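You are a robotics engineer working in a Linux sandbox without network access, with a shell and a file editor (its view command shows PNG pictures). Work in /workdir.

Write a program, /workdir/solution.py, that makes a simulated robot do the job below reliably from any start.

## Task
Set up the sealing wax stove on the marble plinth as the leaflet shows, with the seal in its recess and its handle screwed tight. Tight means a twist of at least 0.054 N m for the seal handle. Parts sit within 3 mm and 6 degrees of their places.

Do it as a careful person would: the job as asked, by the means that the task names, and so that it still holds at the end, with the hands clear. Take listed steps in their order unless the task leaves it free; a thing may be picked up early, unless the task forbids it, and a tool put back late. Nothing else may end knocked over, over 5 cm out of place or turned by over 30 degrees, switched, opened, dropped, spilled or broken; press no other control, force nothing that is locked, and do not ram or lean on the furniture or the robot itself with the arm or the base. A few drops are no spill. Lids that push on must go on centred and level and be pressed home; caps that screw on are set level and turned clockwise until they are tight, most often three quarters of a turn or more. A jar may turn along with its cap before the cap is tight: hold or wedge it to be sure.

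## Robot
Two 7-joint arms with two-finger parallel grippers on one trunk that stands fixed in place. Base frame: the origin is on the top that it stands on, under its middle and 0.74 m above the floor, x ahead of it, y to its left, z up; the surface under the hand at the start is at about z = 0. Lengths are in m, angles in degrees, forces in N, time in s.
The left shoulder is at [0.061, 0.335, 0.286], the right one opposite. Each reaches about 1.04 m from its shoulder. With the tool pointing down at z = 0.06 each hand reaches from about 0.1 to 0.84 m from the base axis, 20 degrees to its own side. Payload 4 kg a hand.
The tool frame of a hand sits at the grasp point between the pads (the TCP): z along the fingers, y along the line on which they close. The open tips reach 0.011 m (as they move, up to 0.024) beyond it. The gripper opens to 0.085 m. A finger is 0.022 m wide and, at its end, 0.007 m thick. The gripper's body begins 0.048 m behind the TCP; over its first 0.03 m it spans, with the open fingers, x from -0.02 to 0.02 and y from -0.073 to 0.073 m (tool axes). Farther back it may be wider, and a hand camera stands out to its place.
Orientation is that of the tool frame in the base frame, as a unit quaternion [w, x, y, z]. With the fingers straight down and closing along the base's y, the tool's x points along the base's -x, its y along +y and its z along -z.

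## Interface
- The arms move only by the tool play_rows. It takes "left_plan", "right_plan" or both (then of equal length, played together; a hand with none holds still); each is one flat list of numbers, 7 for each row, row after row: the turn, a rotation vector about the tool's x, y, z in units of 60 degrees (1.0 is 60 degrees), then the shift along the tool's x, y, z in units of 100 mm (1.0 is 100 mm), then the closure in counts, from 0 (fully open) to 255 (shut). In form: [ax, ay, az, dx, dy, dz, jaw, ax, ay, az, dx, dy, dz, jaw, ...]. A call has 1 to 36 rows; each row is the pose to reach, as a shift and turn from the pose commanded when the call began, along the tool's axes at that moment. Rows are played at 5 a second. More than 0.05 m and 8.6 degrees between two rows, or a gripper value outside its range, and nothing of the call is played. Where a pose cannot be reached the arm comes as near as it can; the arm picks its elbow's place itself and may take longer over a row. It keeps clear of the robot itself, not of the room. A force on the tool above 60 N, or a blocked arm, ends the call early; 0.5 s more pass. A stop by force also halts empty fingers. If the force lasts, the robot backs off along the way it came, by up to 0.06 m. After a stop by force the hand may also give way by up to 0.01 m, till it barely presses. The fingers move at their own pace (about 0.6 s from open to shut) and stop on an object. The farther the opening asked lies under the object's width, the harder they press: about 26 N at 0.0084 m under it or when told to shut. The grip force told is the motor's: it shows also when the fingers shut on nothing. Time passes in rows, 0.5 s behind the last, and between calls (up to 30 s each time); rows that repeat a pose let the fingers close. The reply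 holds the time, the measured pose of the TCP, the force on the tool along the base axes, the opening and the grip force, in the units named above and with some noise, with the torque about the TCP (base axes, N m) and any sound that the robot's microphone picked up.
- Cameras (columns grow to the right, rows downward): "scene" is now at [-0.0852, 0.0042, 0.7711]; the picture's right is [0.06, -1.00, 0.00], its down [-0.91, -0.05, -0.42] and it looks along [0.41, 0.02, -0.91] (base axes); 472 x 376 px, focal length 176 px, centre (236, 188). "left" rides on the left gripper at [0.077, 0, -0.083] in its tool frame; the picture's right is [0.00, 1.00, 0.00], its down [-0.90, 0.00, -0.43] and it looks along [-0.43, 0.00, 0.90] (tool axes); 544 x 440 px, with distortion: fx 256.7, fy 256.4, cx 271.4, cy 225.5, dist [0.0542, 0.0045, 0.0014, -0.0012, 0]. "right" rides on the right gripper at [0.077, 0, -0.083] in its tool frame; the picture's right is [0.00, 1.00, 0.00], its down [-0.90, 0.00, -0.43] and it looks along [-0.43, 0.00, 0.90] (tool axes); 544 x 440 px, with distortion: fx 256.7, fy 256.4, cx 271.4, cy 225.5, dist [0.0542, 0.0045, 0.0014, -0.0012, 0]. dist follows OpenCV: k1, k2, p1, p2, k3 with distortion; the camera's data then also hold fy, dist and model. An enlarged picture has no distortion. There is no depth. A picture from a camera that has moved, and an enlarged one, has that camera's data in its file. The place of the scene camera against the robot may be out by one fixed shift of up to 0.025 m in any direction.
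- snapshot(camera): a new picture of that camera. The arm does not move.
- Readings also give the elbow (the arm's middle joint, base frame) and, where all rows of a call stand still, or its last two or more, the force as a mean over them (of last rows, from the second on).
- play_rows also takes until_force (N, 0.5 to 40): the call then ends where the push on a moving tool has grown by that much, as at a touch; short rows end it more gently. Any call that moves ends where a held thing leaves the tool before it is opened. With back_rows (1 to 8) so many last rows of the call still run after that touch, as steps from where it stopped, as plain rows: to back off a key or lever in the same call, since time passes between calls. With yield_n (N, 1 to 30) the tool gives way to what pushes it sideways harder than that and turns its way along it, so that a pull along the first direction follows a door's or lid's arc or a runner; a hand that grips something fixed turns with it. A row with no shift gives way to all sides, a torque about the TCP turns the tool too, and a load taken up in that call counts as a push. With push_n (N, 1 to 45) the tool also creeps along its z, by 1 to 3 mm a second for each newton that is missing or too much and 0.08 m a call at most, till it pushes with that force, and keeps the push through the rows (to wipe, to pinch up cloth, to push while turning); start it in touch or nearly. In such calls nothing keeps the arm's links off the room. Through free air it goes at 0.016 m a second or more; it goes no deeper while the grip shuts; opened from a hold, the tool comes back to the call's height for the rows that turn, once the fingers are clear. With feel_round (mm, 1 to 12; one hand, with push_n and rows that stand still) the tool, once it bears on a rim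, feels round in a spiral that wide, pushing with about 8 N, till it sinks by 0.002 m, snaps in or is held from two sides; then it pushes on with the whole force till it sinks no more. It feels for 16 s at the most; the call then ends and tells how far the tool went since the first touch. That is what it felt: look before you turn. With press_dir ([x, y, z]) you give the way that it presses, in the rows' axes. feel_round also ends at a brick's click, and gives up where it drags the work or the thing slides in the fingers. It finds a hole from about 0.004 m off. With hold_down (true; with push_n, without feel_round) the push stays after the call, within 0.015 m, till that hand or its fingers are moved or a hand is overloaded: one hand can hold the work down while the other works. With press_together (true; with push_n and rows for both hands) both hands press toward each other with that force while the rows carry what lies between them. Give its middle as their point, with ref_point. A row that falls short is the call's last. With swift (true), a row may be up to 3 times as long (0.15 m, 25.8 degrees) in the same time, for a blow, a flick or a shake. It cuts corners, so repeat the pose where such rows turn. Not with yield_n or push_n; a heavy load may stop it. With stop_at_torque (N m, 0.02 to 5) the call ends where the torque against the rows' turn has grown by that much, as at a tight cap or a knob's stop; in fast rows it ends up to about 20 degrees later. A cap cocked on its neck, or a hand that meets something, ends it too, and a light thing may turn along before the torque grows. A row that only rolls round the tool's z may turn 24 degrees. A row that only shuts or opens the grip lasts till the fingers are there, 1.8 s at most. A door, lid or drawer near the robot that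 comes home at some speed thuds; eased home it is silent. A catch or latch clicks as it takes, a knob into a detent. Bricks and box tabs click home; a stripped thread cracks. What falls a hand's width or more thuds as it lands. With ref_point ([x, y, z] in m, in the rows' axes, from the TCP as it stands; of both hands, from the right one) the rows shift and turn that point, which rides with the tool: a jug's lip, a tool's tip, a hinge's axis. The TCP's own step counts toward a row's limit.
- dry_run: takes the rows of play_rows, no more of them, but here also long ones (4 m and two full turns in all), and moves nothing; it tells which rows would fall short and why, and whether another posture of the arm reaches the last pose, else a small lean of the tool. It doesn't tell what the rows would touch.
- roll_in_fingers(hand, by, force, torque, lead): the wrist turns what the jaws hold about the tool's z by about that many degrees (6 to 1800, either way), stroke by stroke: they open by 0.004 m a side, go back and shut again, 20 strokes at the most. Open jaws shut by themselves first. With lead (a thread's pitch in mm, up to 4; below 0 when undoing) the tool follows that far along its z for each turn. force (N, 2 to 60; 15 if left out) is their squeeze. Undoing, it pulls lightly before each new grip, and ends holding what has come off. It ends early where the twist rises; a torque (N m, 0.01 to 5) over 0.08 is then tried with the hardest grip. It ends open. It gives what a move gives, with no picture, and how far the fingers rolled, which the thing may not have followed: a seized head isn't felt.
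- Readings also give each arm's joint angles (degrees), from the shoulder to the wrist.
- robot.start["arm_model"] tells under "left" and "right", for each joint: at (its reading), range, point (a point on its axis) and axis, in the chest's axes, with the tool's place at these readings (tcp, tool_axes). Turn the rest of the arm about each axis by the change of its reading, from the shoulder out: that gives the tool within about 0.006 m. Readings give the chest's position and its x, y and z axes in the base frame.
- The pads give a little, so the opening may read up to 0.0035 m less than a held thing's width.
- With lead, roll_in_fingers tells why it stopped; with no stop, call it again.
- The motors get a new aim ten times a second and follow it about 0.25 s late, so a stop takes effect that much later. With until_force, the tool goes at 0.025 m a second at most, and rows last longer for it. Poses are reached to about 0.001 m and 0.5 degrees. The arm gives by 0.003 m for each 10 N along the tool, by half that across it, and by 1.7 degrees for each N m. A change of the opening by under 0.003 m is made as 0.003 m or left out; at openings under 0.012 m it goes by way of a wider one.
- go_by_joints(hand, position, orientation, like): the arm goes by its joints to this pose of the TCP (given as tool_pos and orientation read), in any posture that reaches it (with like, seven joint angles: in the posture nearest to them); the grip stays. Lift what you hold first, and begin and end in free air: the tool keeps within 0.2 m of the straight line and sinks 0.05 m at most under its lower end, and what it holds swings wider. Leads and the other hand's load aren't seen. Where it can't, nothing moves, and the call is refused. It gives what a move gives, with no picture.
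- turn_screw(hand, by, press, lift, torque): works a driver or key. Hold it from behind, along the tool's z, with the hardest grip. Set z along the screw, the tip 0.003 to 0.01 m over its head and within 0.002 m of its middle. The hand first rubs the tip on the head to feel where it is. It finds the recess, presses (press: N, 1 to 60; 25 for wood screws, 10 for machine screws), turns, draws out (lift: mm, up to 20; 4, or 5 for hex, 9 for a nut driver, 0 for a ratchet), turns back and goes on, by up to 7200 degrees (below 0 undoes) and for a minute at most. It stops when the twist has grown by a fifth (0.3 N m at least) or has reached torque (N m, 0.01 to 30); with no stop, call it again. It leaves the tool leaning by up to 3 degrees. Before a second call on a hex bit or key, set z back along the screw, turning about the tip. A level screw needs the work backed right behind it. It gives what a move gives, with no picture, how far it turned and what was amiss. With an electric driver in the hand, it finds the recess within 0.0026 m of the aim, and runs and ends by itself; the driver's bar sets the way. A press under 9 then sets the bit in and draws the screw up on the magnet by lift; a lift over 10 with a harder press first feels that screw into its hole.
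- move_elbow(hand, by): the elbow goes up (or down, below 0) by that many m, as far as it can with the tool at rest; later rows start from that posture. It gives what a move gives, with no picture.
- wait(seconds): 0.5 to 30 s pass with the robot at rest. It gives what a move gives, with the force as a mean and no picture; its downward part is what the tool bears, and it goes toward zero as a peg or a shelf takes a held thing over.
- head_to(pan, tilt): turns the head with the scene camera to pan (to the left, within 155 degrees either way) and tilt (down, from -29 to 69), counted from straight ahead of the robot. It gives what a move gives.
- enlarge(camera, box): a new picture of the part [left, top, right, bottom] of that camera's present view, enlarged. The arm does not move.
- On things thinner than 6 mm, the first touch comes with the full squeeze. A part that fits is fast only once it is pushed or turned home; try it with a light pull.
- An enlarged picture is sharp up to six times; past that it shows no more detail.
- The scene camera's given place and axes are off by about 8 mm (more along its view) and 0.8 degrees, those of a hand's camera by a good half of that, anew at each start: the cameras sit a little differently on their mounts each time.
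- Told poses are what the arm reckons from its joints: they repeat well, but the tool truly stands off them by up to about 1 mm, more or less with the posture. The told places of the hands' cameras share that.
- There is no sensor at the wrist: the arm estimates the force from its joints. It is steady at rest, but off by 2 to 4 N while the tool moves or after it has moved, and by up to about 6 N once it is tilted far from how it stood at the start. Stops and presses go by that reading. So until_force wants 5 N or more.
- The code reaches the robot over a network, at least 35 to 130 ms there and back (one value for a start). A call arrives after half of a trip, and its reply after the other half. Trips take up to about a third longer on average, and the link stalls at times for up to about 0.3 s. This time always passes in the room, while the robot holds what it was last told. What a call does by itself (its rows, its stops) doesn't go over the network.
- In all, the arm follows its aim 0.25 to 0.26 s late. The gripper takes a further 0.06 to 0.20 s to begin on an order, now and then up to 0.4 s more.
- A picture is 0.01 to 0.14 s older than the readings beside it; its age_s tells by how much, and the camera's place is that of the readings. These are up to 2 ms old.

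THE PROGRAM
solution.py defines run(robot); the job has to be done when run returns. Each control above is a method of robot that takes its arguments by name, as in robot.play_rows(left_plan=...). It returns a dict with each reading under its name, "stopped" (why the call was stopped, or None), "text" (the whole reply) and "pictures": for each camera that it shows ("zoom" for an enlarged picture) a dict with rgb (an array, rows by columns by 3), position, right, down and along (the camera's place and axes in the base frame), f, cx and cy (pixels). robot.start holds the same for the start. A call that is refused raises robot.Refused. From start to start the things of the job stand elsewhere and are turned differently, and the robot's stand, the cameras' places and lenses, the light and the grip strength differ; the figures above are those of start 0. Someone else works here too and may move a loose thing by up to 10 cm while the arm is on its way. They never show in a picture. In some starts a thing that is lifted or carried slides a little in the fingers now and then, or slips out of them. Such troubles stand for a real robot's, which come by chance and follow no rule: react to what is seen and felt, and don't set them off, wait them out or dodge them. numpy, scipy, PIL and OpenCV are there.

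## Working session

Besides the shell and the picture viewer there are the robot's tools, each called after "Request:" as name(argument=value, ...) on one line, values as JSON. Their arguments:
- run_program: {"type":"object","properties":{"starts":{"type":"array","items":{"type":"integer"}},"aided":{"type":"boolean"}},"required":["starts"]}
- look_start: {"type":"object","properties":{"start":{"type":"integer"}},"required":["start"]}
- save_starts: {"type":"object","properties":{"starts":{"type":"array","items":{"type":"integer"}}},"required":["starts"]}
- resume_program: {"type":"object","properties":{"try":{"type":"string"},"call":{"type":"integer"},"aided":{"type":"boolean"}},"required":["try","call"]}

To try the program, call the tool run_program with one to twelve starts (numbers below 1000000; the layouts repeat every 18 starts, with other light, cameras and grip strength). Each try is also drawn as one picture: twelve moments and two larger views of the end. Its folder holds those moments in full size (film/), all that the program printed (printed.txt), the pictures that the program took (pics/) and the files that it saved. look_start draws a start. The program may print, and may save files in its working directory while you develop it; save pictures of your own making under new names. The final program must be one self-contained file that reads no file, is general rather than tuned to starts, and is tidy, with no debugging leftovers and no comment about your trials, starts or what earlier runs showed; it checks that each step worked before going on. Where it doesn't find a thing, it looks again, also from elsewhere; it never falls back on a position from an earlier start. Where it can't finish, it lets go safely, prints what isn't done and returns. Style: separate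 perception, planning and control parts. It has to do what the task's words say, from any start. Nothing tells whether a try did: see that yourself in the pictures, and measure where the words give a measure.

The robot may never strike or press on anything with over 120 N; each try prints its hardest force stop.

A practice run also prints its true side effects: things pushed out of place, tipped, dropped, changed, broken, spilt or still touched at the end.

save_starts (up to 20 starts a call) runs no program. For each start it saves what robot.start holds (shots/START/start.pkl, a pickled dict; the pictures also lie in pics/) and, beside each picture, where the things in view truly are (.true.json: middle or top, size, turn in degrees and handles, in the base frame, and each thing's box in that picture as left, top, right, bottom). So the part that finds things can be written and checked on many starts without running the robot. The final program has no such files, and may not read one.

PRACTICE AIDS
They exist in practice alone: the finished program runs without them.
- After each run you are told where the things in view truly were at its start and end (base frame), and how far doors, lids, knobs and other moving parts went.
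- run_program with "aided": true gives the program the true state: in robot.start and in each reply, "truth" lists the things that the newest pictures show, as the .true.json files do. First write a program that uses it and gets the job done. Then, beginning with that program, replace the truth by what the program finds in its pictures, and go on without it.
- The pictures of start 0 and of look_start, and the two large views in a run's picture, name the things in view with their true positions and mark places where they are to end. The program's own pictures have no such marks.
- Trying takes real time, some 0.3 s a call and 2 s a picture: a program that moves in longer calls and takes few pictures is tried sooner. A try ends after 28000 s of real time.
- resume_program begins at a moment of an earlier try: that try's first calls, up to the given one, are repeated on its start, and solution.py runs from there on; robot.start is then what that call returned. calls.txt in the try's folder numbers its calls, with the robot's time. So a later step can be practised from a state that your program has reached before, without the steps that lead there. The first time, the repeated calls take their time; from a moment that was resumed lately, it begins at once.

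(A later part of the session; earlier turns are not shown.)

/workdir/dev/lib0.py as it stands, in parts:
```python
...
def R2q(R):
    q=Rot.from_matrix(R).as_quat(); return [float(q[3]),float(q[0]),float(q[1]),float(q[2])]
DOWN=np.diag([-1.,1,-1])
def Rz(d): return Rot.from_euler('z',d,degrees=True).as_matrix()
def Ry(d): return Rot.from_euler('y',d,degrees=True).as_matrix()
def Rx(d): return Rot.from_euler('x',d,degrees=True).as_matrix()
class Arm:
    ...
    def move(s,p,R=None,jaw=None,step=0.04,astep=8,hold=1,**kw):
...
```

```bash
cd /workdir; ls -R runs | head -60; cat runs/002_start0/printed.txt | head -30; cat runs/002_start0/calls.txt
```

```text
runs:
002_start0

runs/002_start0:
calls.txt
film
film.png
pics
printed.txt
solution.py

runs/002_start0/film:
00_0s.png
01_0s.png
02_5s.png
03_5s.png
04_5s.png
05_5s.png
06_6s.png
07_6s.png
08_6s.png
09_6s.png
10_9s.png
11_9s.png

runs/002_start0/pics:
000_left.json
000_left.png
000_right.json
000_right.png
000_scene.json
000_scene.png
003_scene.json
003_scene.png
004_zoom.json
004_zoom.png
006_right.json
006_right.png
007_zoom.json
007_zoom.png
008_zoom.json
008_zoom.png
009_zoom.json
009_zoom.png
010_zoom.json
010_zoom.png
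011_zoom.json
011_zoom.png
<class 'list'> ['stopped', 'text', 'time_s', 'left_tool_pos', 'left_orientation', 'left_ft_force', 'left_torque', 'left_finger_gap', 'left_grip_force', 'left_joint angles', 'left_elbow', 'right_tool_pos', 'right_orientation', 'right_ft_force', 'right_torque', 'right_finger_gap', 'right_grip_force', 'right_joint angles', 'right_elbow', 'chest position', 'chest axes', 'head pan, tilt', 'truth', 'pictures', 'arm_model']
time_s: 5.4
left_tool_pos: [0.527, 0.4813, 0.2621]
left_orientation: [-0.001, 0.0, 1.0, 0.0]
left_ft_force: [-0.3, -0.7, 0.6]
left_torque: [0.05, 0.1, -0.09]
left_finger_gap: 0.0851
left_grip_force: 0.0
left_joint angles: [9.5, 31.2, 46.1, 80.9, -22.4, 77.4, -142.6]
left_elbow: [0.2799, 0.3011, 0.6431]
right_tool_pos: [0.3493, -0.4504, 0.2996]
right_orientation: [0.0, 0.0, 1.0, 0.001]
right_ft_force: [0.2, 1.2, -0.8]
right_torque: [0.15, 0.03, -0.02]
right_finger_gap: 0.0851
right_grip_force: 0.0
right_joint angles: [-81.0, 46.7, -111.3, 104.6, 42.8, 94.7, 145.9]
right_elbow: [0.0931, -0.6311, 0.579]
right joints allow a turn about the tool's z of: [360.0, -50.0]
chest position: [0.0001, -0.0002, 0.2857]
chest axes: [[1.0, -0.0001, 0.0], [0.0001, 1.0, 0.0], [0.0, 0.0, 1.0]]
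head pan, tilt: [3.2, 65.5]
dict_keys(['stopped', 'text', 'time_s', 'left_tool_pos', 'left_orientation', 'left_ft_force', 'left_torque', 'left_finger_gap', 'left_grip_force', 'left_joint angles', 'left_elbow', 'right_tool_pos', 'right_orientation', 'right_ft_force', 'right_torque', 'right_finger_gap', 'right_grip_force', 'right_joint angles', 'right_elbow', "right joints allow a turn about the tool's z of", 'chest position', 'chest axes', 'head pan, tilt', 'truth', 'pictures']) dict_keys([])
taken
dict_keys(['stopped', 'text', 'taken', 'truth', 'pictures']) dict_keys(['scene'])
4.29 times; it has an f, cx and cy of its own
{'position': array([-0.0852,  0.0041,  0.7711]), 'right': array([ 0.0553, -0.9985,  0.    ]), 'down': array([-0.9082, -0.0503, -0.4155]), 'along': array([ 0.4148,  0.023 , -0.9096]), 'f': 754.7, 'cx': 171.6, 'cy': 496.9, 'age_s': 0.047, 'rgb': (376, 472, 3)}
time_s: 8.8
left_tool_pos: [0.527, 0.4814, 0.2621]
left_orientation: [-0.001, 0.0, 1.0, 0.0]
1 5.4 s play_rows
2 5.5 s snapshot
3 5.6 s enlarge
4 8.8 s play_rows
5 8.9 s snapshot
6 9.0 s enlarge
7 9.1 s enlarge
8 9.2 s enlarge
9 9.3 s enlarge
10 9.4 s enlarge
```

View /workdir/runs/002_start0/pics/004_zoom.png

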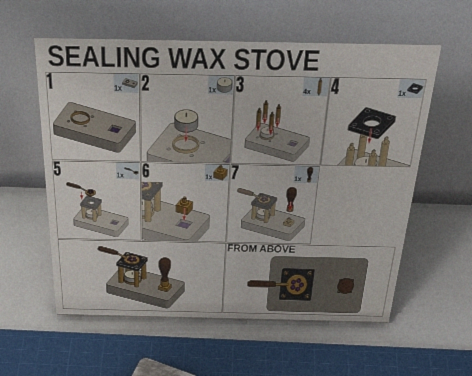

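```bash
cd /workdir; python3 -c "
import cv2,numpy as np
r=lambda n:cv2.imread(f'runs/002_start0/pics/{n}.png')[::-1,::-1]
g=np.vstack([np.hstack([r('011_zoom'),r('010_zoom')]),np.hstack([r('009_zoom'),r('008_zoom')])])
cv2.imwrite('dev/v.png',g); cv2.imwrite('dev/v2.png',r('006_right'))"
```

```text
(no output)
```

View /workdir/dev/v.png

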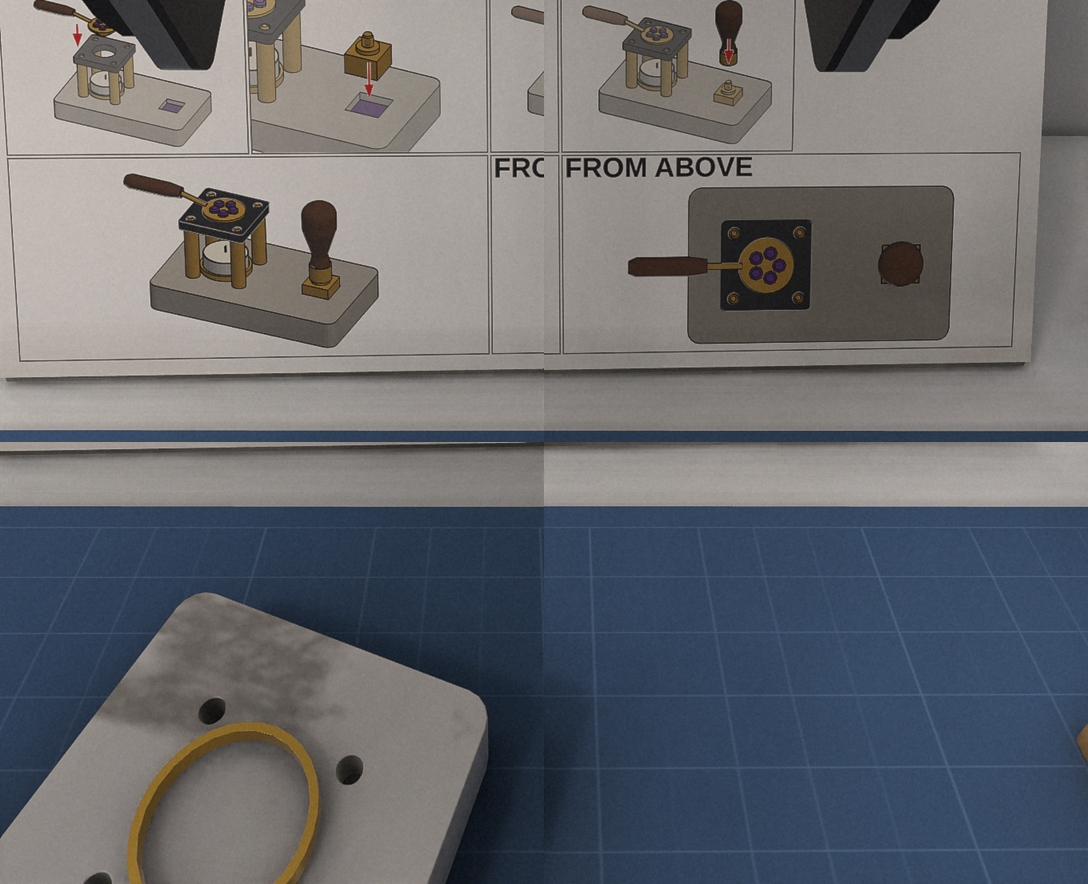

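```bash
cd /workdir; cat dev/lib0.py > solution.py; cat >> solution.py <<'E'
def lookR(yaw,tilt):
    # tool orientation with the camera looking down, tilted by tilt from vertical towards heading yaw
    return Rz(yaw)@Ry(25.4-tilt)@DOWN
def look(A,robot,tgt,dist,yaw,tilt,half,name,log):
    R=lookR(yaw,tilt); al=R@np.array([-0.43,0,0.903])
    p=np.array(tgt)-al*dist-R@np.array([0.077,0,-0.083])
    r=A.move(p,R,hold=2)
    r=robot.enlarge(camera=A.side,box=[271-half,225-half*0.81,271+half,225+half*0.81])
    log.append((name,r['pictures']['zoom'],r['truth'],A.last['text']))
    print(name,np.round(A.p-p,4),A.last[A.side+'_joint angles'])
def run(robot):
    L=Arm(robot,'left'); R=Arm(robot,'right'); log=[]
    T={t['name']:t for t in robot.start['truth']}
    print(robot.start['truth'][0])
    L.move([0.35,0.55,0.3])
    look(R,robot,T['marble plinth']['centre'],0.26,0,0,120,'plinth',log)
    look(R,robot,T['marble plinth']['centre'],0.22,0,40,120,'plinth2',log)
    look(R,robot,T['seal handle']['centre'],0.2,0,0,70,'handle',log)
    look(R,robot,T['square seal head']['centre'],0.2,0,0,46,'head',log)
    look(R,robot,T['melting spoon']['centre'],0.2,0,0,90,'spoon',log)
    look(R,robot,T['melting spoon']['centre'],0.2,0,50,90,'spoon2',log)
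    look(R,robot,T['square seal head']['centre'],0.2,-90,50,46,'head2',log)
    look(R,robot,T['seal handle']['centre'],0.2,-60,30,70,'handle2',log)
    R.move([0.35,-0.45,0.3],DOWN)
    robot.enlarge(camera='scene',box=[196,76,306,156])
    look(L,robot,T['stove plate']['centre'],0.2,0,0,60,'plate',log)
    look(L,robot,T['stove plate']['centre'],0.2,0,50,60,'plate2',log)
    look(L,robot,T['tea light']['centre'],0.2,0,45,46,'tea',log)
    look(L,robot,T['brass pillar']['centre'],0.24,0,55,80,'pillar',log)
    pickle.dump(log,open('log.pkl','wb'))
E
```

```text
(no output)
```

Request:
run_program(starts=[0], aided=true)

```text
start 0: the program ran to its end; ended at 33 s after 27 calls; force stops 0; side effects: none; picture: runs/003_start0/film.png
truly, at the start (base frame, m): marble plinth middle [0.335, 0.036, 0.026], turned 160.0 degrees; tea light middle [0.25, 0.219, 0.019], turned 139.0 degrees; brass pillar middle [0.26, 0.275, 0.046], turned -90.0 degrees; brass pillar middle [0.33, 0.275, 0.046], turned -90.0 degrees; stove plate middle [0.36, 0.195, 0.027], turned -90.0 degrees; melting spoon middle [0.356, -0.285, 0.024], turned -109.0 degrees; square seal head middle [0.188, -0.261, 0.014], turned 88.0 degrees; seal handle middle [0.147, -0.047, 0.013], turned -99.0 degrees; blue project board middle [0.34, 0.035, 0.012], turned -90.0 degrees; wax stove leaflet middle [0.612, -0.038, 0.133], turned -89.0 degrees; towel middle [0.315, 0.658, 0.008], its own corners [[0.434, 0.808, 0.003], [0.252, 0.822, 0.001], [0.238, 0.507, 0.001], [0.368, 0.501, 0.001]], 44% lying open
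truly, at the end (base frame, m): marble plinth middle [0.335, 0.036, 0.026], turned 160.0 degrees; tea light middle [0.25, 0.219, 0.019], turned 139.0 degrees; stove plate middle [0.36, 0.195, 0.027], turned -90.0 degrees; melting spoon middle [0.356, -0.285, 0.024], turned -109.0 degrees; square seal head middle [0.188, -0.261, 0.014], turned 88.0 degrees; seal handle middle [0.147, -0.047, 0.013], turned -99.0 degrees; blue project board middle [0.34, 0.035, 0.012], turned -90.0 degrees; wax stove leaflet middle [0.612, -0.038, 0.133], turned -89.0 degrees
{'name': 'marble plinth', 'centre': [0.335, 0.036, 0.026], 'size': [0.17, 0.1, 0.029], 'yaw': 160.0, 'tilt': 0, 'foot_top_z': [0.011, 0.04]}
plinth [-0.0001  0.0003 -0.0005] [33.0, 44.4, -12.8, 71.4, -8.4, 83.9, 138.8]
plinth2 [-0.     -0.0002  0.0004] [71.7, 25.7, 5.8, 111.7, 17.8, 38.2, 99.5]
handle [ 0.0006  0.0005 -0.0002] [36.8, 31.3, -15.4, 117.0, -15.1, 49.8, 140.4]
head [-0.0014 -0.0004  0.0013] [5.1, 24.0, -10.5, 131.2, -2.7, 49.6, 166.5]
spoon [ 0.0012 -0.0002 -0.0009] [-7.5, 38.7, -19.9, 99.5, 8.3, 69.4, 164.3]
spoon2 [0.0191 0.     0.0014] [0.6, 11.1, -13.2, 145.2, 23.9, 12.7, 143.7]
head2 [ 0.1283 -0.0662  0.0116] [-39.1, 39.6, -86.1, 144.8, 73.3, 53.2, 70.4]
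handle2 [-0.0008 -0.0002 -0.0003] [36.7, 34.0, -57.9, 123.9, 42.0, 49.4, -1.9]
plate [ 0.0002  0.0002 -0.0005] [42.9, 44.1, 43.9, 97.0, -29.8, 78.9, -167.7]
plate2 [ 0.0135 -0.0005  0.0025] [85.7, 17.9, 59.8, 145.0, -35.5, 12.3, -175.4]
tea [ 0.1162 -0.0246  0.0065] [85.7, 18.0, 59.8, 144.9, -35.5, 12.4, -175.4]
pillar [ 0.0837 -0.0806 -0.0348] [85.7, 18.0, 59.8, 144.9, -35.5, 12.4, -175.4]
```

Request:
look_start(start=11)

```text
time_s: 0.0
left_tool_pos: [0.4317, 0.4191, 0.361]
left_orientation: [0.0, 0.001, 1.0, 0.001]
left_ft_force: [0.0, 0.0, 0.0]
left_torque: [0.0, 0.0, 0.0]
left_finger_gap: 0.0853
left_grip_force: 0.0
left_joint angles: [30.3, 12.3, 55.6, 87.4, -10.1, 85.6, -154.4]
left_elbow: [0.146, 0.289, 0.696]
right_tool_pos: [0.376, -0.0129, 0.3332]
right_orientation: [0.0, 0.0, 1.0, 0.0]
right_ft_force: [0.0, 0.0, 0.0]
right_torque: [0.0, 0.0, 0.0]
right_finger_gap: 0.0853
right_grip_force: 0.0
right_joint angles: [45.9, 18.8, 1.5, 78.8, -0.5, 82.4, 135.6]
right_elbow: [0.1579, -0.236, 0.684]
chest position: [-0.0001, 0.0, 0.2858]
chest axes: [[1.0, 0.0004, 0.0], [-0.0004, 1.0, 0.0], [0.0, 0.0, 1.0]]
head pan, tilt: [-1.5, 62.6]
pictures: runs/004_start11/pics/000_scene.png, runs/004_start11/pics/000_right.png, runs/004_start11/pics/000_left.png
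```

```bash
cd /workdir; ls runs/003_start0; python3 -c "
import cv2,numpy as np,pickle
log=pickle.load(open('runs/003_start0/log.pkl','rb'))
ims=[cv2.resize(l[1]['rgb'][::-1,::-1,::-1],(544,442)) for l in log]
for k in range(2):
  a=ims[k*6:k*6+6]
  cv2.imwrite(f'dev/v{k}.png',np.vstack([np.hstack(a[:3]),np.hstack(a[3:])]))
print(log[0][2])
"
```

```text
calls.txt
film
film.png
log.pkl
pics
printed.txt
solution.py
[{'name': 'marble plinth', 'centre': [0.335, 0.036, 0.026], 'size': [0.17, 0.1, 0.029], 'yaw': 160.0, 'tilt': 0, 'foot_top_z': [0.011, 0.04]}, {'name': 'tea light', 'centre': [0.25, 0.219, 0.019], 'size': [0.038, 0.038, 0.016], 'yaw': 139.0, 'tilt': 0, 'foot_top_z': [0.011, 0.027]}, {'name': 'brass pillar', 'centre': [0.26, 0.275, 0.046], 'size': [0.012, 0.012, 0.066], 'yaw': -90.0, 'tilt': 0, 'foot_top_z': [0.013, 0.079]}, {'name': 'brass pillar', 'centre': [0.33, 0.275, 0.046], 'size': [0.012, 0.012, 0.066], 'yaw': -90.0, 'tilt': 0, 'foot_top_z': [0.013, 0.079]}, {'name': 'stove plate', 'centre': [0.36, 0.195, 0.027], 'size': [0.058, 0.058, 0.008], 'yaw': -90.0, 'tilt': 0, 'foot_top_z': [0.023, 0.031]}, {'name': 'melting spoon', 'centre': [0.356, -0.285, 0.024], 'size': [0.106, 0.036, 0.024], 'yaw': -109.0, 'tilt': 1, 'foot_top_z': [0.011, 0.037]}, {'name': 'square seal head', 'centre': [0.188, -0.261, 0.014], 'size': [0.024, 0.024, 0.027], 'yaw': 88.0, 'tilt': 0, 'foot_top_z': [0.0, 0.027]}, {'name': 'seal handle', 'centre': [0.147, -0.047, 0.013], 'size': [0.029, 0.029, 0.075], 'yaw': -99.0, 'tilt': 84, 'foot_top_z': [-0.01, 0.036]}, {'name': 'blue project board', 'centre': [0.34, 0.035, 0.012], 'size': [0.8, 0.28, 0.024], 'yaw': -90.0, 'tilt': 0, 'foot_top_z': [0.0, 0.024]}, {'name': 'wax stove leaflet', 'centre': [0.612, -0.038, 0.133], 'size': [0.42,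 0.193, 0.265], 'yaw': -89.0, 'tilt': 0, 'foot_top_z': [0.0, 0.265]}, {'name': 'towel', 'centre': [0.315, 0.658, 0.008], 'corners': [[0.201, 0.511, 0.016], [0.399, 0.496, 0.001], [0.434, 0.808, 0.003], [0.252, 0.822, 0.001]], 'top_z': 0.044, 'own_corners': [[0.434, 0.808, 0.003], [0.252, 0.822, 0.001], [0.238, 0.507, 0.001], [0.368, 0.501, 0.001]], 'lies_open': 0.44}]
```

View /workdir/dev/v0.png

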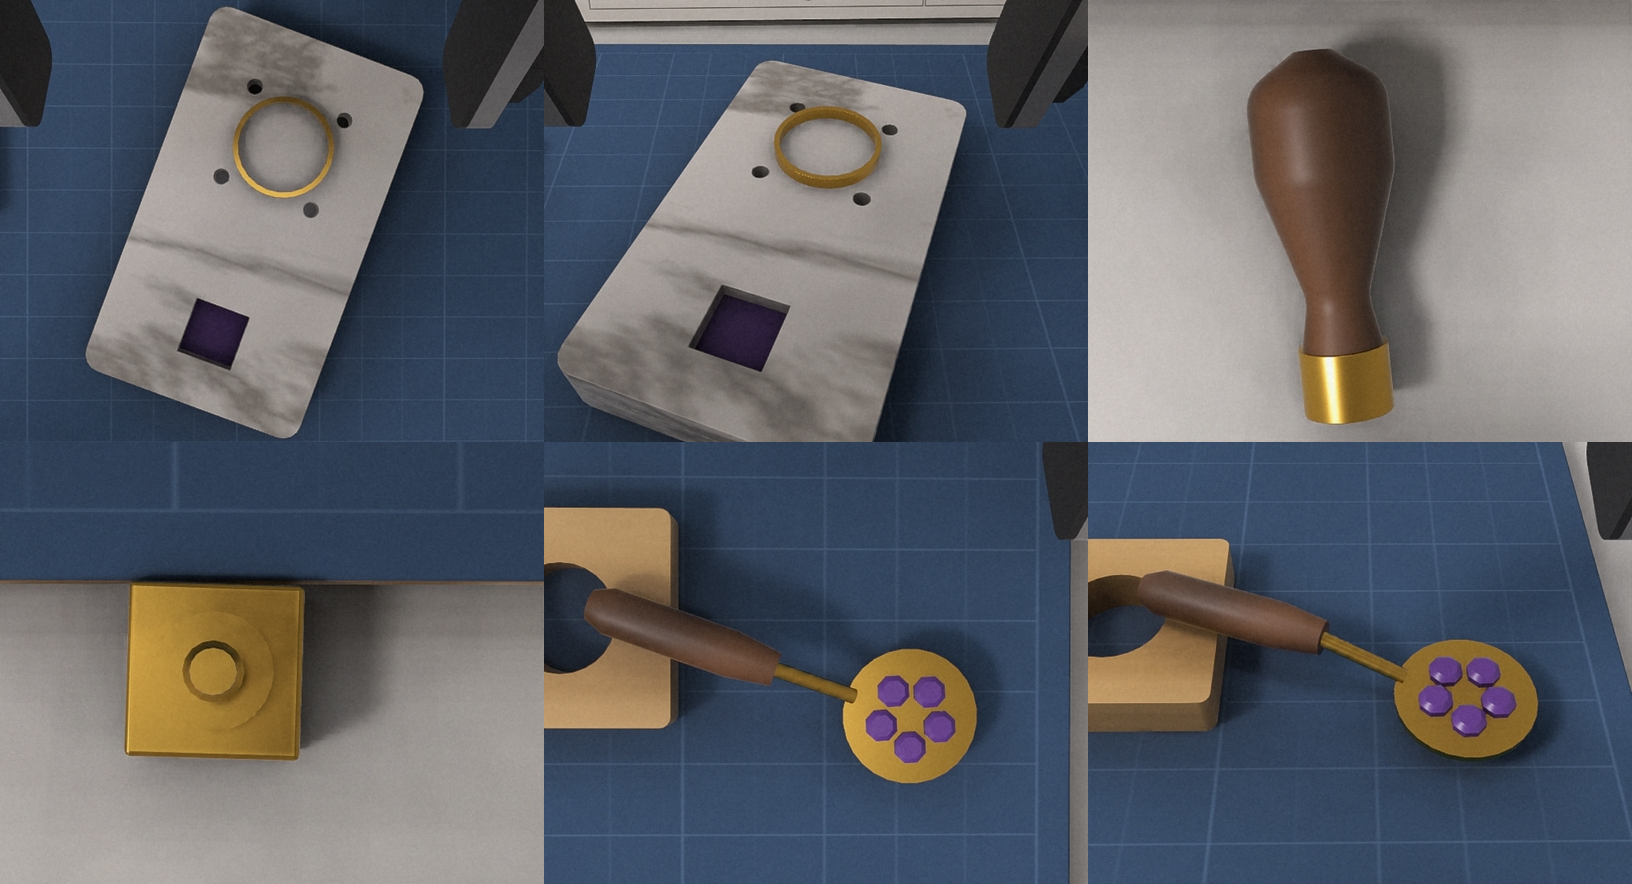

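View /workdir/dev/v1.png

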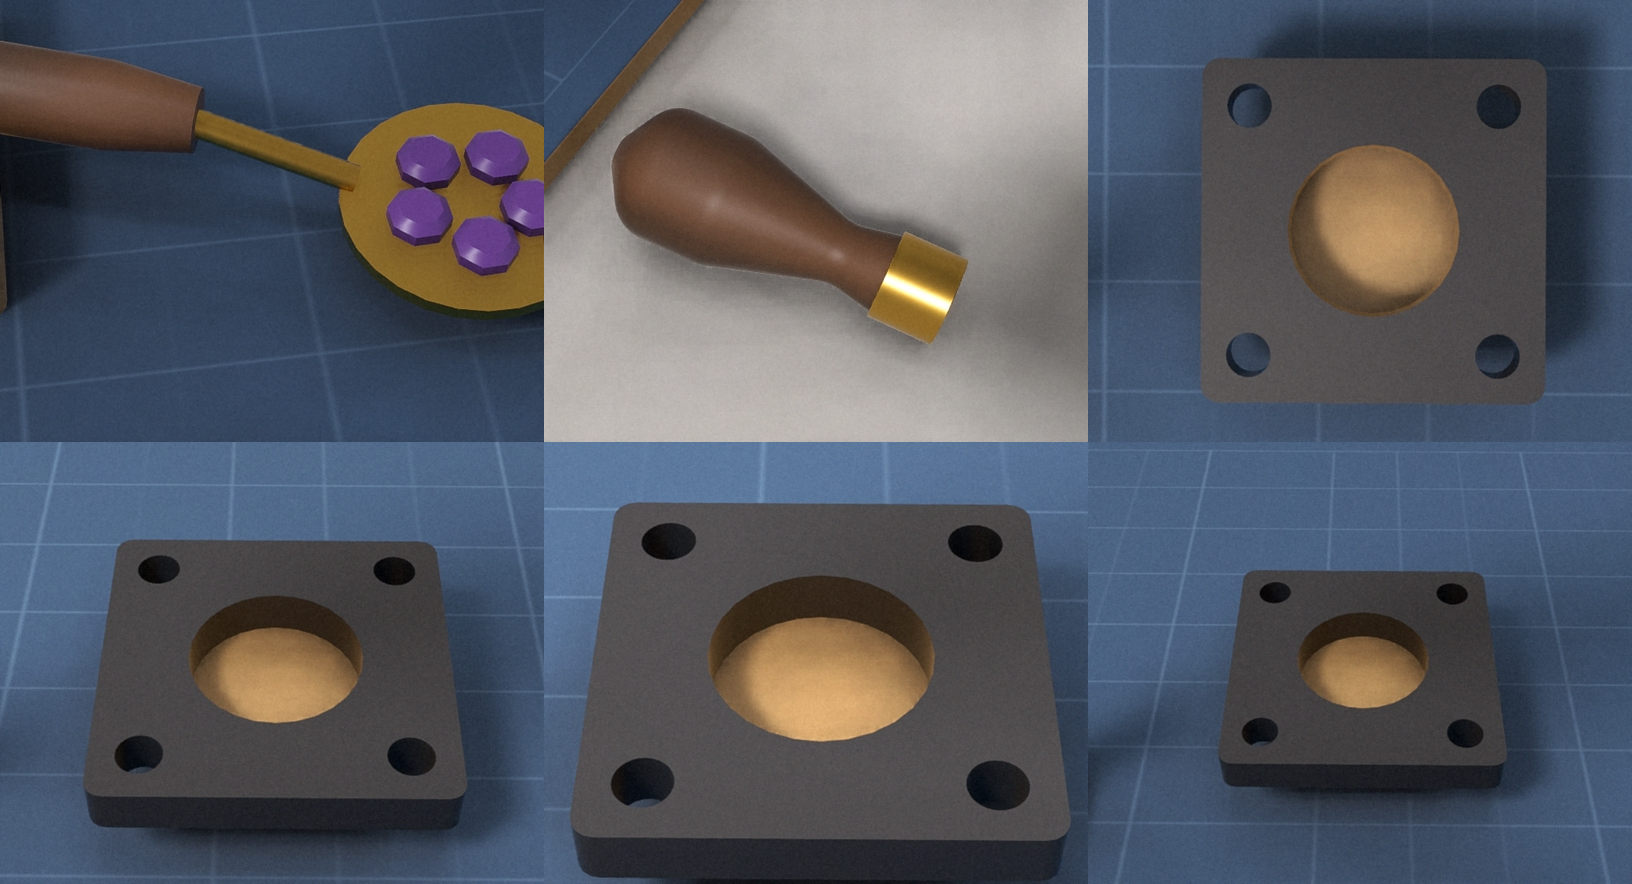

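View /workdir/runs/003_start0/film.png

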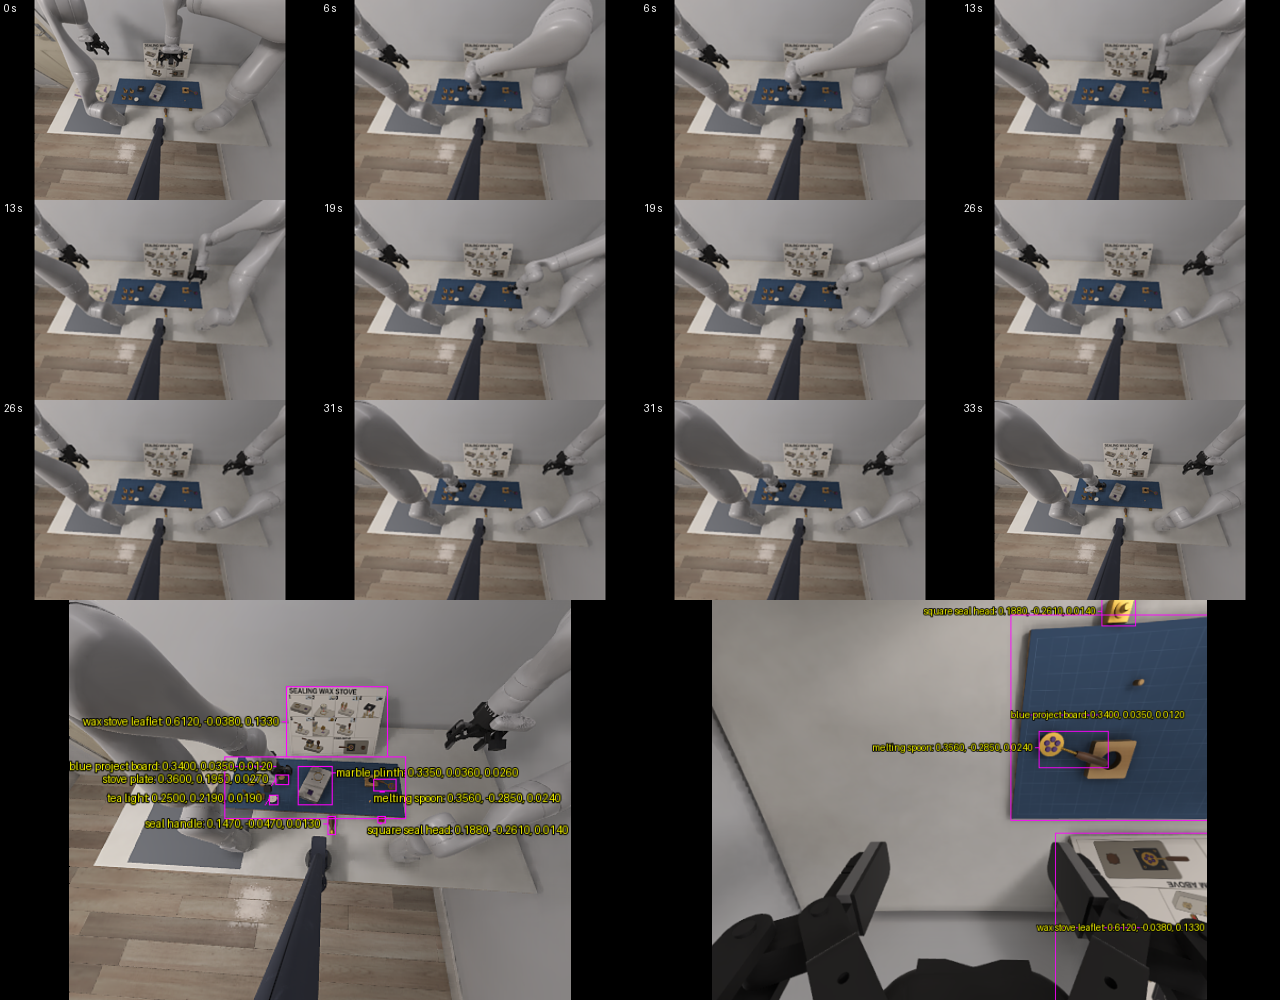

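```bash
cd /workdir; cat > dev/kin0.py <<'E'
def rodr(a,t):
    K=np.array([[0,-a[2],a[1]],[a[2],0,-a[0]],[-a[1],a[0],0]])
    return np.eye(3)+np.sin(t)[:,None,None]*K+(1-np.cos(t))[:,None,None]*(K@K)
class Chain:
    def __init__(s,start,side):
        m=start['arm_model'][side]; c=np.array(start['chest position'])
        s.q0=np.radians(m['at']); s.lim=np.radians(m['range']); s.pt=np.array(m['point'])+c
        s.ax=np.array(m['axis']); s.ax/=np.linalg.norm(s.ax,axis=1)[:,None]
        s.tcp=np.array(m['tcp'])+c; s.R0=Rot.from_matrix(np.array(m['tool_axes']).T).as_matrix()
    def fk(s,q):
        n=len(q); R=np.tile(np.eye(3),(n,1,1)); t=np.zeros((n,3)); P=[];A=[]
        for i in range(7):
            P.append(R@s.pt[i]+t); A.append(R@s.ax[i])
            R=R@rodr(s.ax[i],q[:,i]-s.q0[i]); t=P[-1]-R@s.pt[i]
        return R@s.tcp+t,R@s.R0,np.stack(P,1),np.stack(A,1)
    def ik(s,p,R,q,it=40):
        q=q.copy()
        for k in range(it):
            pp,RR,P,A=s.fk(q)
            e=np.hstack([p-pp,0.3*Rot.from_matrix(R@RR.transpose(0,2,1)).as_rotvec()])
            J=np.concatenate([np.cross(A,pp[:,None]-P),0.3*A],2).transpose(0,2,1)
            dq=(J.transpose(0,2,1)@np.linalg.solve(J@J.transpose(0,2,1)+1e-3*np.eye(6),e[...,None]))[...,0]
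            dq*=np.minimum(1,0.6/(np.abs(dq).max(1,keepdims=True)+1e-9))
            q+=dq
            q[:,::2]=(q[:,::2]+np.pi)%(2*np.pi)-np.pi
        ok=(np.linalg.norm(e,axis=1)<1e-3)
        marg=np.degrees(np.minimum(q-s.lim[:,0],s.lim[:,1]-q).min(1))
        return q,ok,marg,P
def goto(A,p,R,verbose=True):
    ch=Chain(A.r.start,A.side); rng=np.random.default_rng(0)
    cur=np.radians(A.last[A.side+'_joint angles'])
    seeds=cur+rng.normal(size=(150,7))*np.array([.8,.3,.8,.2,1,.5,2])
    q,ok,marg,P=ch.ik(np.array(p),R,seeds)
    cost=np.abs(q-cur).max(1)*10-np.minimum(marg,25)*2-P[:,3,2]*150+np.where(ok&(marg>2),0,1e6)
    i=np.argmin(cost)
    if cost[i]>1e5: print('no ik',p); return False
    try:
        t=A.last['time_s']
        A.last=A.r.go_by_joints(hand=A.side,position=[float(x) for x in p],orientation=R2q(R),like=[float(x) for x in np.degrees(q[i])])
        if verbose: print('goto',np.round(np.degrees(q[i])),A.last[A.side+'_joint angles'],np.round(A.p-p,4),A.last['stopped'],round(A.last['time_s']-t,1))
        return True
    except A.r.Refused as e:
        print('refused',e); return False
def lookpose(tgt,dist,yaw,tilt,side=0):
    R=Rz(yaw)@Rx(side)@Ry(25.4-tilt)@DOWN; al=R@np.array([-0.43,0,0.903])
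    return np.array(tgt)-al*dist-R@np.array([0.077,0,-0.083]),R
LOG=[]
def shoot(A,half,name,c=(271,225)):
    st=A.r.wait(seconds=0.5); A.last=st
    r=A.r.enlarge(camera=A.side,box=[c[0]-half,c[1]-half*0.81,c[0]+half,c[1]+half*0.81])
    LOG.append(dict(name=name,side=A.side,pic=r['pictures']['zoom'],st={k:v for k,v in st.items() if k not in('pictures','text')}))
def look(A,tgt,dist,yaw,tilt,half,name,side=0):
    p,R=lookpose(tgt,dist,yaw,tilt,side)
    if goto(A,p+[0,0,0.06],R):
        A.move(p,R); shoot(A,half,name); A.move(p+[0,0,0.06],R)
E
cat dev/lib0.py dev/kin0.py > solution.py; cat >> solution.py <<'E'
def run(robot):
    L=Arm(robot,'left'); R=Arm(robot,'right')
    T={t['name']:t for t in robot.start['truth']}
    goto(R,[0.35,-0.5,0.3],DOWN)
    c=np.array(T['marble plinth']['centre'])+[0,0,0.014]
    for yaw,tilt in((0,0),(-90,25),(90,25),(0,35),(180,25),(-90,-20)):
        look(L,c,0.24,yaw,tilt,110,'plinth')
    look(L,[0.26,0.335,0.046],0.2,90,55,62,'pillar')
    look(L,[0.33,0.275,0.046],0.2,150,55,62,'pillar')
    look(L,[0.33,0.275,0.046],0.2,180,25,62,'pillar')
    look(L,T['tea light']['centre'],0.18,-90,45,46,'tea')
    look(L,T['tea light']['centre'],0.18,0,0,46,'tea')
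    look(L,T['stove plate']['centre'],0.18,0,0,70,'plate')
    look(L,T['stove plate']['centre'],0.2,-70,55,60,'plate')
    look(L,T['square seal head']['centre'],0.18,-90,0,46,'head')
    look(L,T['square seal head']['centre'],0.18,-90,50,46,'head')
    look(L,T['square seal head']['centre'],0.18,180,50,46,'head')
    look(L,T['square seal head']['centre'],0.18,-135,30,46,'head')
    look(L,T['seal handle']['centre'],0.18,-90,0,75,'handle')
    look(L,T['seal handle']['centre'],0.18,-90,50,75,'handle')
    look(L,T['seal handle']['centre'],0.18,180,40,75,'handle')
    look(L,T['melting spoon']['centre'],0.2,-90,0,100,'spoon')
    look(L,T['melting spoon']['centre'],0.2,-90,50,100,'spoon')
    look(L,T['melting spoon']['centre'],0.2,-20,50,100,'spoon')
    # grippers seen by each other
    goto(L,[0.33,0.2,0.2],DOWN)
    p,Rr=lookpose([0.33,0.2,0.29],0.4,90,88); goto(R,p,Rr)
    shoot(R,140,'grip')
    L.move([0.33,0.2,0.2],Rz(-90)@DOWN); shoot(R,140,'grip')
    for j in (0,128,200,255):
        L.move([0.33,0.2,0.2],jaw=j,hold=4); print(j,L.last['left_finger_gap'],L.last['left_grip_force']); shoot(R,70,'grip',(271,200)); shoot(L,271,'own')
    r=robot.dry_run(left_plan=[0,0,0,0,0,1,0, 0,0,3,0,0,1,0, 0,0,3,5,0,1,0]); print(r)
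    pickle.dump(LOG,open('log.pkl','wb'))
E
```

```text
(no output)
```

Request:
run_program(starts=[11], aided=true)

```text
start 11: the program crashed; ended at 224 s after 118 calls; force stops 0; side effects: none; picture: runs/005_start11/film.png
truly, at the start (base frame, m): marble plinth middle [0.3, 0.035, 0.026], turned -90.0 degrees; tea light middle [0.399, 0.095, 0.019], turned -96.0 degrees; brass pillar middle [0.26, 0.335, 0.046], turned -90.0 degrees; brass pillar middle [0.26, 0.275, 0.046], turned -90.0 degrees; brass pillar middle [0.33, 0.335, 0.046], turned -90.0 degrees; brass pillar middle [0.33, 0.275, 0.046], turned -90.0 degrees; stove plate middle [0.36, 0.195, 0.027], turned -90.0 degrees; melting spoon middle [0.448, -0.26, 0.019], turned 75.0 degrees; square seal head middle [0.162, -0.114, 0.011], turned -86.0 degrees; seal handle middle [0.275, -0.185, 0.024], turned -79.0 degrees; blue project board middle [0.34, 0.035, 0.012], turned -90.0 degrees; wax stove leaflet middle [0.597, 0.073, 0.133], turned -89.0 degrees; towel middle [0.315, 0.658, 0.008], its own corners [[0.434, 0.808, 0.003], [0.252, 0.822, 0.001], [0.238, 0.507, 0.001], [0.367, 0.502, 0.001]], 44% lying open
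truly, at the end (base frame, m): marble plinth middle [0.3, 0.035, 0.026], turned -90.0 degrees; tea light middle [0.399, 0.095, 0.019], turned -96.0 degrees; brass pillar middle [0.26, 0.335, 0.046], turned -90.0 degrees; brass pillar middle [0.26, 0.275, 0.046], turned -90.0 degrees; brass pillar middle [0.33, 0.335, 0.046], turned -90.0 degrees; brass pillar middle [0.33, 0.275, 0.046], turned -90.0 degrees; stove plate middle [0.36, 0.195, 0.027], turned -90.0 degrees; melting spoon middle [0.448, -0.26, 0.019], turned 75.0 degrees; square seal head middle [0.162, -0.114, 0.011], turned -86.0 degrees; seal handle middle [0.275, -0.185, 0.024], turned -79.0 degrees; blue project board middle [0.34, 0.035, 0.012], turned -90.0 degrees; wax stove leaflet middle [0.648, 0.092, 0.133], turned -88.0 degrees
3. -38. 137. -40.  35. -65.] [-45.6, 11.9, -34.9, 137.4, -41.1, 35.3, -64.0] [-0.     -0.0003 -0.    ] None 6.7
goto [ -87.  -55. -144.   61.  -18.   95. -152.] [-84.1, -56.7, -137.9, 60.9, -22.5, 95.7, -149.3] [-0.0007  0.0002  0.0001] None 5.3
goto [ -81.  -22. -137.  128.  -67.   29.  -93.] [-82.3, -21.6, -139.1, 128.1, -66.1, 28.1, -93.5] [ 0.0004 -0.0001  0.0002] None 4.2
goto [-106.  -42. -150.   87.  -39.   78.  -32.] [-102.2, -43.3, -143.5, 87.3, -42.2, 79.8, -29.2] [-0.0004  0.0002 -0.0001] None 3.8
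goto [ -88.  -31. -148.  101.  -25.   53.  -94.] [-85.1, -31.8, -143.6, 100.9, -28.5, 54.5, -90.9] [ 0.0006 -0.0001 -0.0004] None 3.9
no ik [ 0.275      -0.21875617  0.15602286]
goto [-103.  -30. -149.  107.  -53.   38. -101.] [-98.8, -31.3, -142.8, 107.3, -57.2, 40.9, -98.2] [0.0001 0.     0.0003] None 2.3
goto [-110.  -50. -150.   63.  -33.   84.  -40.] [-108.2, -50.7, -145.1, 62.8, -36.9, 85.5, -37.9] [-0.0002  0.0001 -0.0001] None 3.8
no ik [ 0.448      -0.29373405  0.17102594]
goto [-119.  -47. -148.   74.  -51.   58. -104.] [-116.1, -48.1, -141.3, 73.6, -55.7, 60.5, -102.4] [ 0.0004 -0.0003 -0.0004] None 4.0
goto [ -87.  -58. -115.   71.  135.  -56.  -15.] [-85.8, -59.3, -112.2, 71.4, 132.1, -57.8, -13.7] [ 0.0001  0.0005 -0.0002] None 10.7
goto [-94. -28. -93. 119. 149. -63.  16.] [-93.2, -27.5, -92.4, 119.6, 148.5, -62.8, 16.1] [-0.0005  0.      0.0006] None 2.9
goto [-61.  17. -64. 127. -58.  60. -54.] [-58.6, 16.0, -60.5, 127.4, -58.9, 61.4, -52.6] [-0.0002  0.     -0.0001] None 210.9
0 0.0853 0.0
Traceback (most recent call last):
  File "solution.py", line 114, in run
    L.move([0.33,0.2,0.2],jaw=j,hold=4); print(j,L.last['left_finger_gap'],L.last['left_grip_force']); shoot(R,70,'grip',(271,200)); shoot(L,271,'own')
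                                                                                                                                     ~~~~~^^^^^^^^^^^^^
  File "solution.py", line 78, in shoot
    r=A.r.enlarge(camera=A.side,box=[c[0]-half,c[1]-half*0.81,c[0]+half,c[1]+half*0.81])
Refused: 444.51 is not a number from 0 to 440
```

```bash
cd /workdir; cat runs/005*/printed.txt | cut -c1-900| head -20
```

```text
goto [ 90. -48.  68. 104.  44.  96. 154.] [90.4, -48.4, 67.8, 104.2, 44.1, 96.4, 154.3] [-0.0001  0.0001 -0.0004] None 3.7
goto [ 23.  33. -21.  83.  -6.  84. 139.] [22.7, 33.3, -21.7, 83.4, -5.2, 84.3, 138.0] [-0.0001  0.     -0.0002] None 19.2
goto [-78. -36. -92. 106. 143. -76.  86.] [-78.2, -35.8, -92.3, 105.7, 143.3, -75.9, 85.6] [0.0005 0.0003 0.0001] None 8.9
goto [ 12.  28. -59. 100.  25.  67.  12.] [12.7, 27.2, -58.0, 99.6, 24.9, 66.9, 12.2] [ 0.0003 -0.     -0.0001] None 10.0
goto [ 19.  16. -56. 113.  26.  58.  93.] [18.3, 15.6, -56.2, 113.0, 26.5, 58.0, 92.6] [ 0.0002 -0.0002 -0.0005] None 4.8
goto [ 72.  17.  31. 102.  -9.  63. -38.] [68.9, 16.9, 26.9, 102.3, -8.1, 62.7, -39.0] [-0.0006  0.0002 -0.0002] None 7.4
goto [  78.   55.   26.   55.    3.  111. -145.] [78.2, 55.3, 26.1, 55.5, 3.0, 111.2, -144.8] [ 0.0001  0.0002 -0.0004] None 6.1
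goto [  2.  20. -53. 127.  33.  71.  13.] [3.9, 18.7, -50.9, 127.6, 32.3, 70.7, 14.5] [ 0.      0.0002 -0.    ] None 8.8
goto [  8.  34. -17.  93.  12.  84.   1.] [8.8, 33.6, -16.4, 93.5, 11.7, 84.0, 0.6] [-0.0001 -0.0002 -0.0001] None 2.4
goto [-23.   7. -37. 122.   5.  52. -17.] [-23.3, 6.5, -37.4, 122.4, 5.3, 51.9, -17.0] [-0.0002 -0.0003  0.0002] None 2.4
goto [ 31.  21.  18. 119. -38.  43. -76.] [30.3, 20.6, 17.3, 118.5, -38.0, 43.4, -76.0] [ 0.0006 -0.0004 -0.0001] None 3.7
goto [  -3.   59.  -62.   76. -150.  -88.  -56.] [-3.0, 58.0, -60.8, 76.6, -151.1, -87.7, -55.4] [-0.0002 -0.0001 -0.0003] None 7.8
goto [ -19.   53.  -66.   92. -150.  -84.  -53.] [-18.5, 51.6, -63.6, 92.2, -152.0, -83.3, -50.8] [0.0003 0.0001 0.0005] None 1.5
goto [-48.  13. -38. 137. -40.  35. -65.] [-45.6, 11.9, -34.9, 137.4, -41.1, 35.3, -64.0] [-0.     -0.0003 -0.    ] None 6.7
goto [ -87.  -55. -144.   61.  -18.   95. -152.] [-84.1, -56.7, -137.9, 60.9, -22.5, 95.7, -149.3] [-0.0007  0.0002  0.0001] None 5.3
goto [ -81.  -22. -137.  128.  -67.   29.  -93.] [-82.3, -21.6, -139.1, 128.1, -66.1, 28.1, -93.5] [ 0.0004 -0.0001  0.0002] None 4.2
goto [-106.  -42. -150.   87.  -39.   78.  -32.] [-102.2, -43.3, -143.5, 87.3, -42.2, 79.8, -29.2] [-0.0004  0.0002 -0.0001] None 3.8
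goto [ -88.  -31. -148.  101.  -25.   53.  -94.] [-85.1, -31.8, -143.6, 100.9, -28.5, 54.5, -90.9] [ 0.0006 -0.0001 -0.0004] None 3.9
no ik [ 0.275      -0.21875617  0.15602286]
goto [-103.  -30. -149.  107.  -53.   38. -101.] [-98.8, -31.3, -142.8, 107.3, -57.2, 40.9, -98.2] [0.0001 0.     0.0003] None 2.3
```

View /workdir/runs/005_start11/film.png

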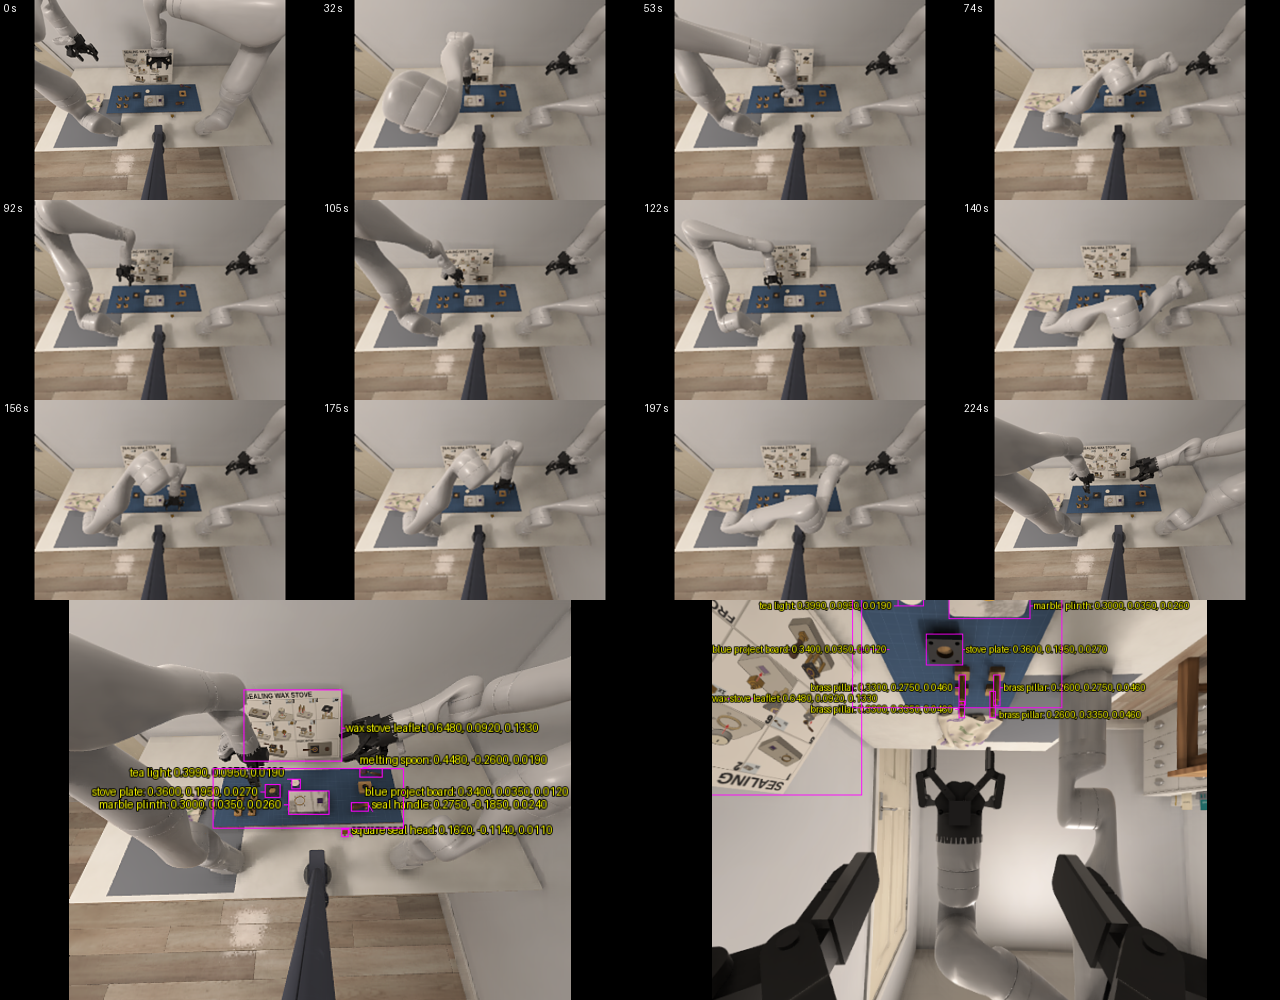

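```bash
cd /workdir; ls runs/005*/pics/*zoom.png | xargs -n1 basename | tr '\n' ' '; python3 -c "
import cv2,numpy as np,glob
fs=sorted(glob.glob('runs/005_start11/pics/*zoom.png'))
ims=[]
for f in fs:
  im=cv2.resize(cv2.imread(f)[::-1,::-1],(272,221),interpolation=cv2.INTER_AREA); cv2.putText(im,f[-12:-9],(3,15),0,0.5,(0,0,255),1); ims.append(im)
while len(ims)%6: ims.append(ims[0]*0)
cv2.imwrite('dev/v.png',np.vstack([np.hstack(ims[i:i+6]) for i in range(0,len(ims),6)]))
"; ls -l --time-style=full-iso runs/005*/pics/*zoom.png | awk '{print $7}' | cut -c1-8 | tr '\n' ' '
```

```text
006_zoom.png 012_zoom.png 018_zoom.png 024_zoom.png 030_zoom.png 036_zoom.png 042_zoom.png 048_zoom.png 054_zoom.png 060_zoom.png 066_zoom.png 072_zoom.png 078_zoom.png 084_zoom.png 090_zoom.png 096_zoom.png 102_zoom.png 107_zoom.png 113_zoom.png 119_zoom.png 125_zoom.png 131_zoom.png 134_zoom.png 137_zoom.png 00:00:00 00:00:00 00:00:00 00:00:00 00:00:00 00:00:00 00:00:00 00:00:00 00:00:00 00:00:00 00:00:00 00:00:00 00:00:00 00:00:00 00:00:00 00:00:00 00:00:00 00:00:00 00:00:00 00:00:00 00:00:00 00:00:00 00:00:00 00:00:00 
```

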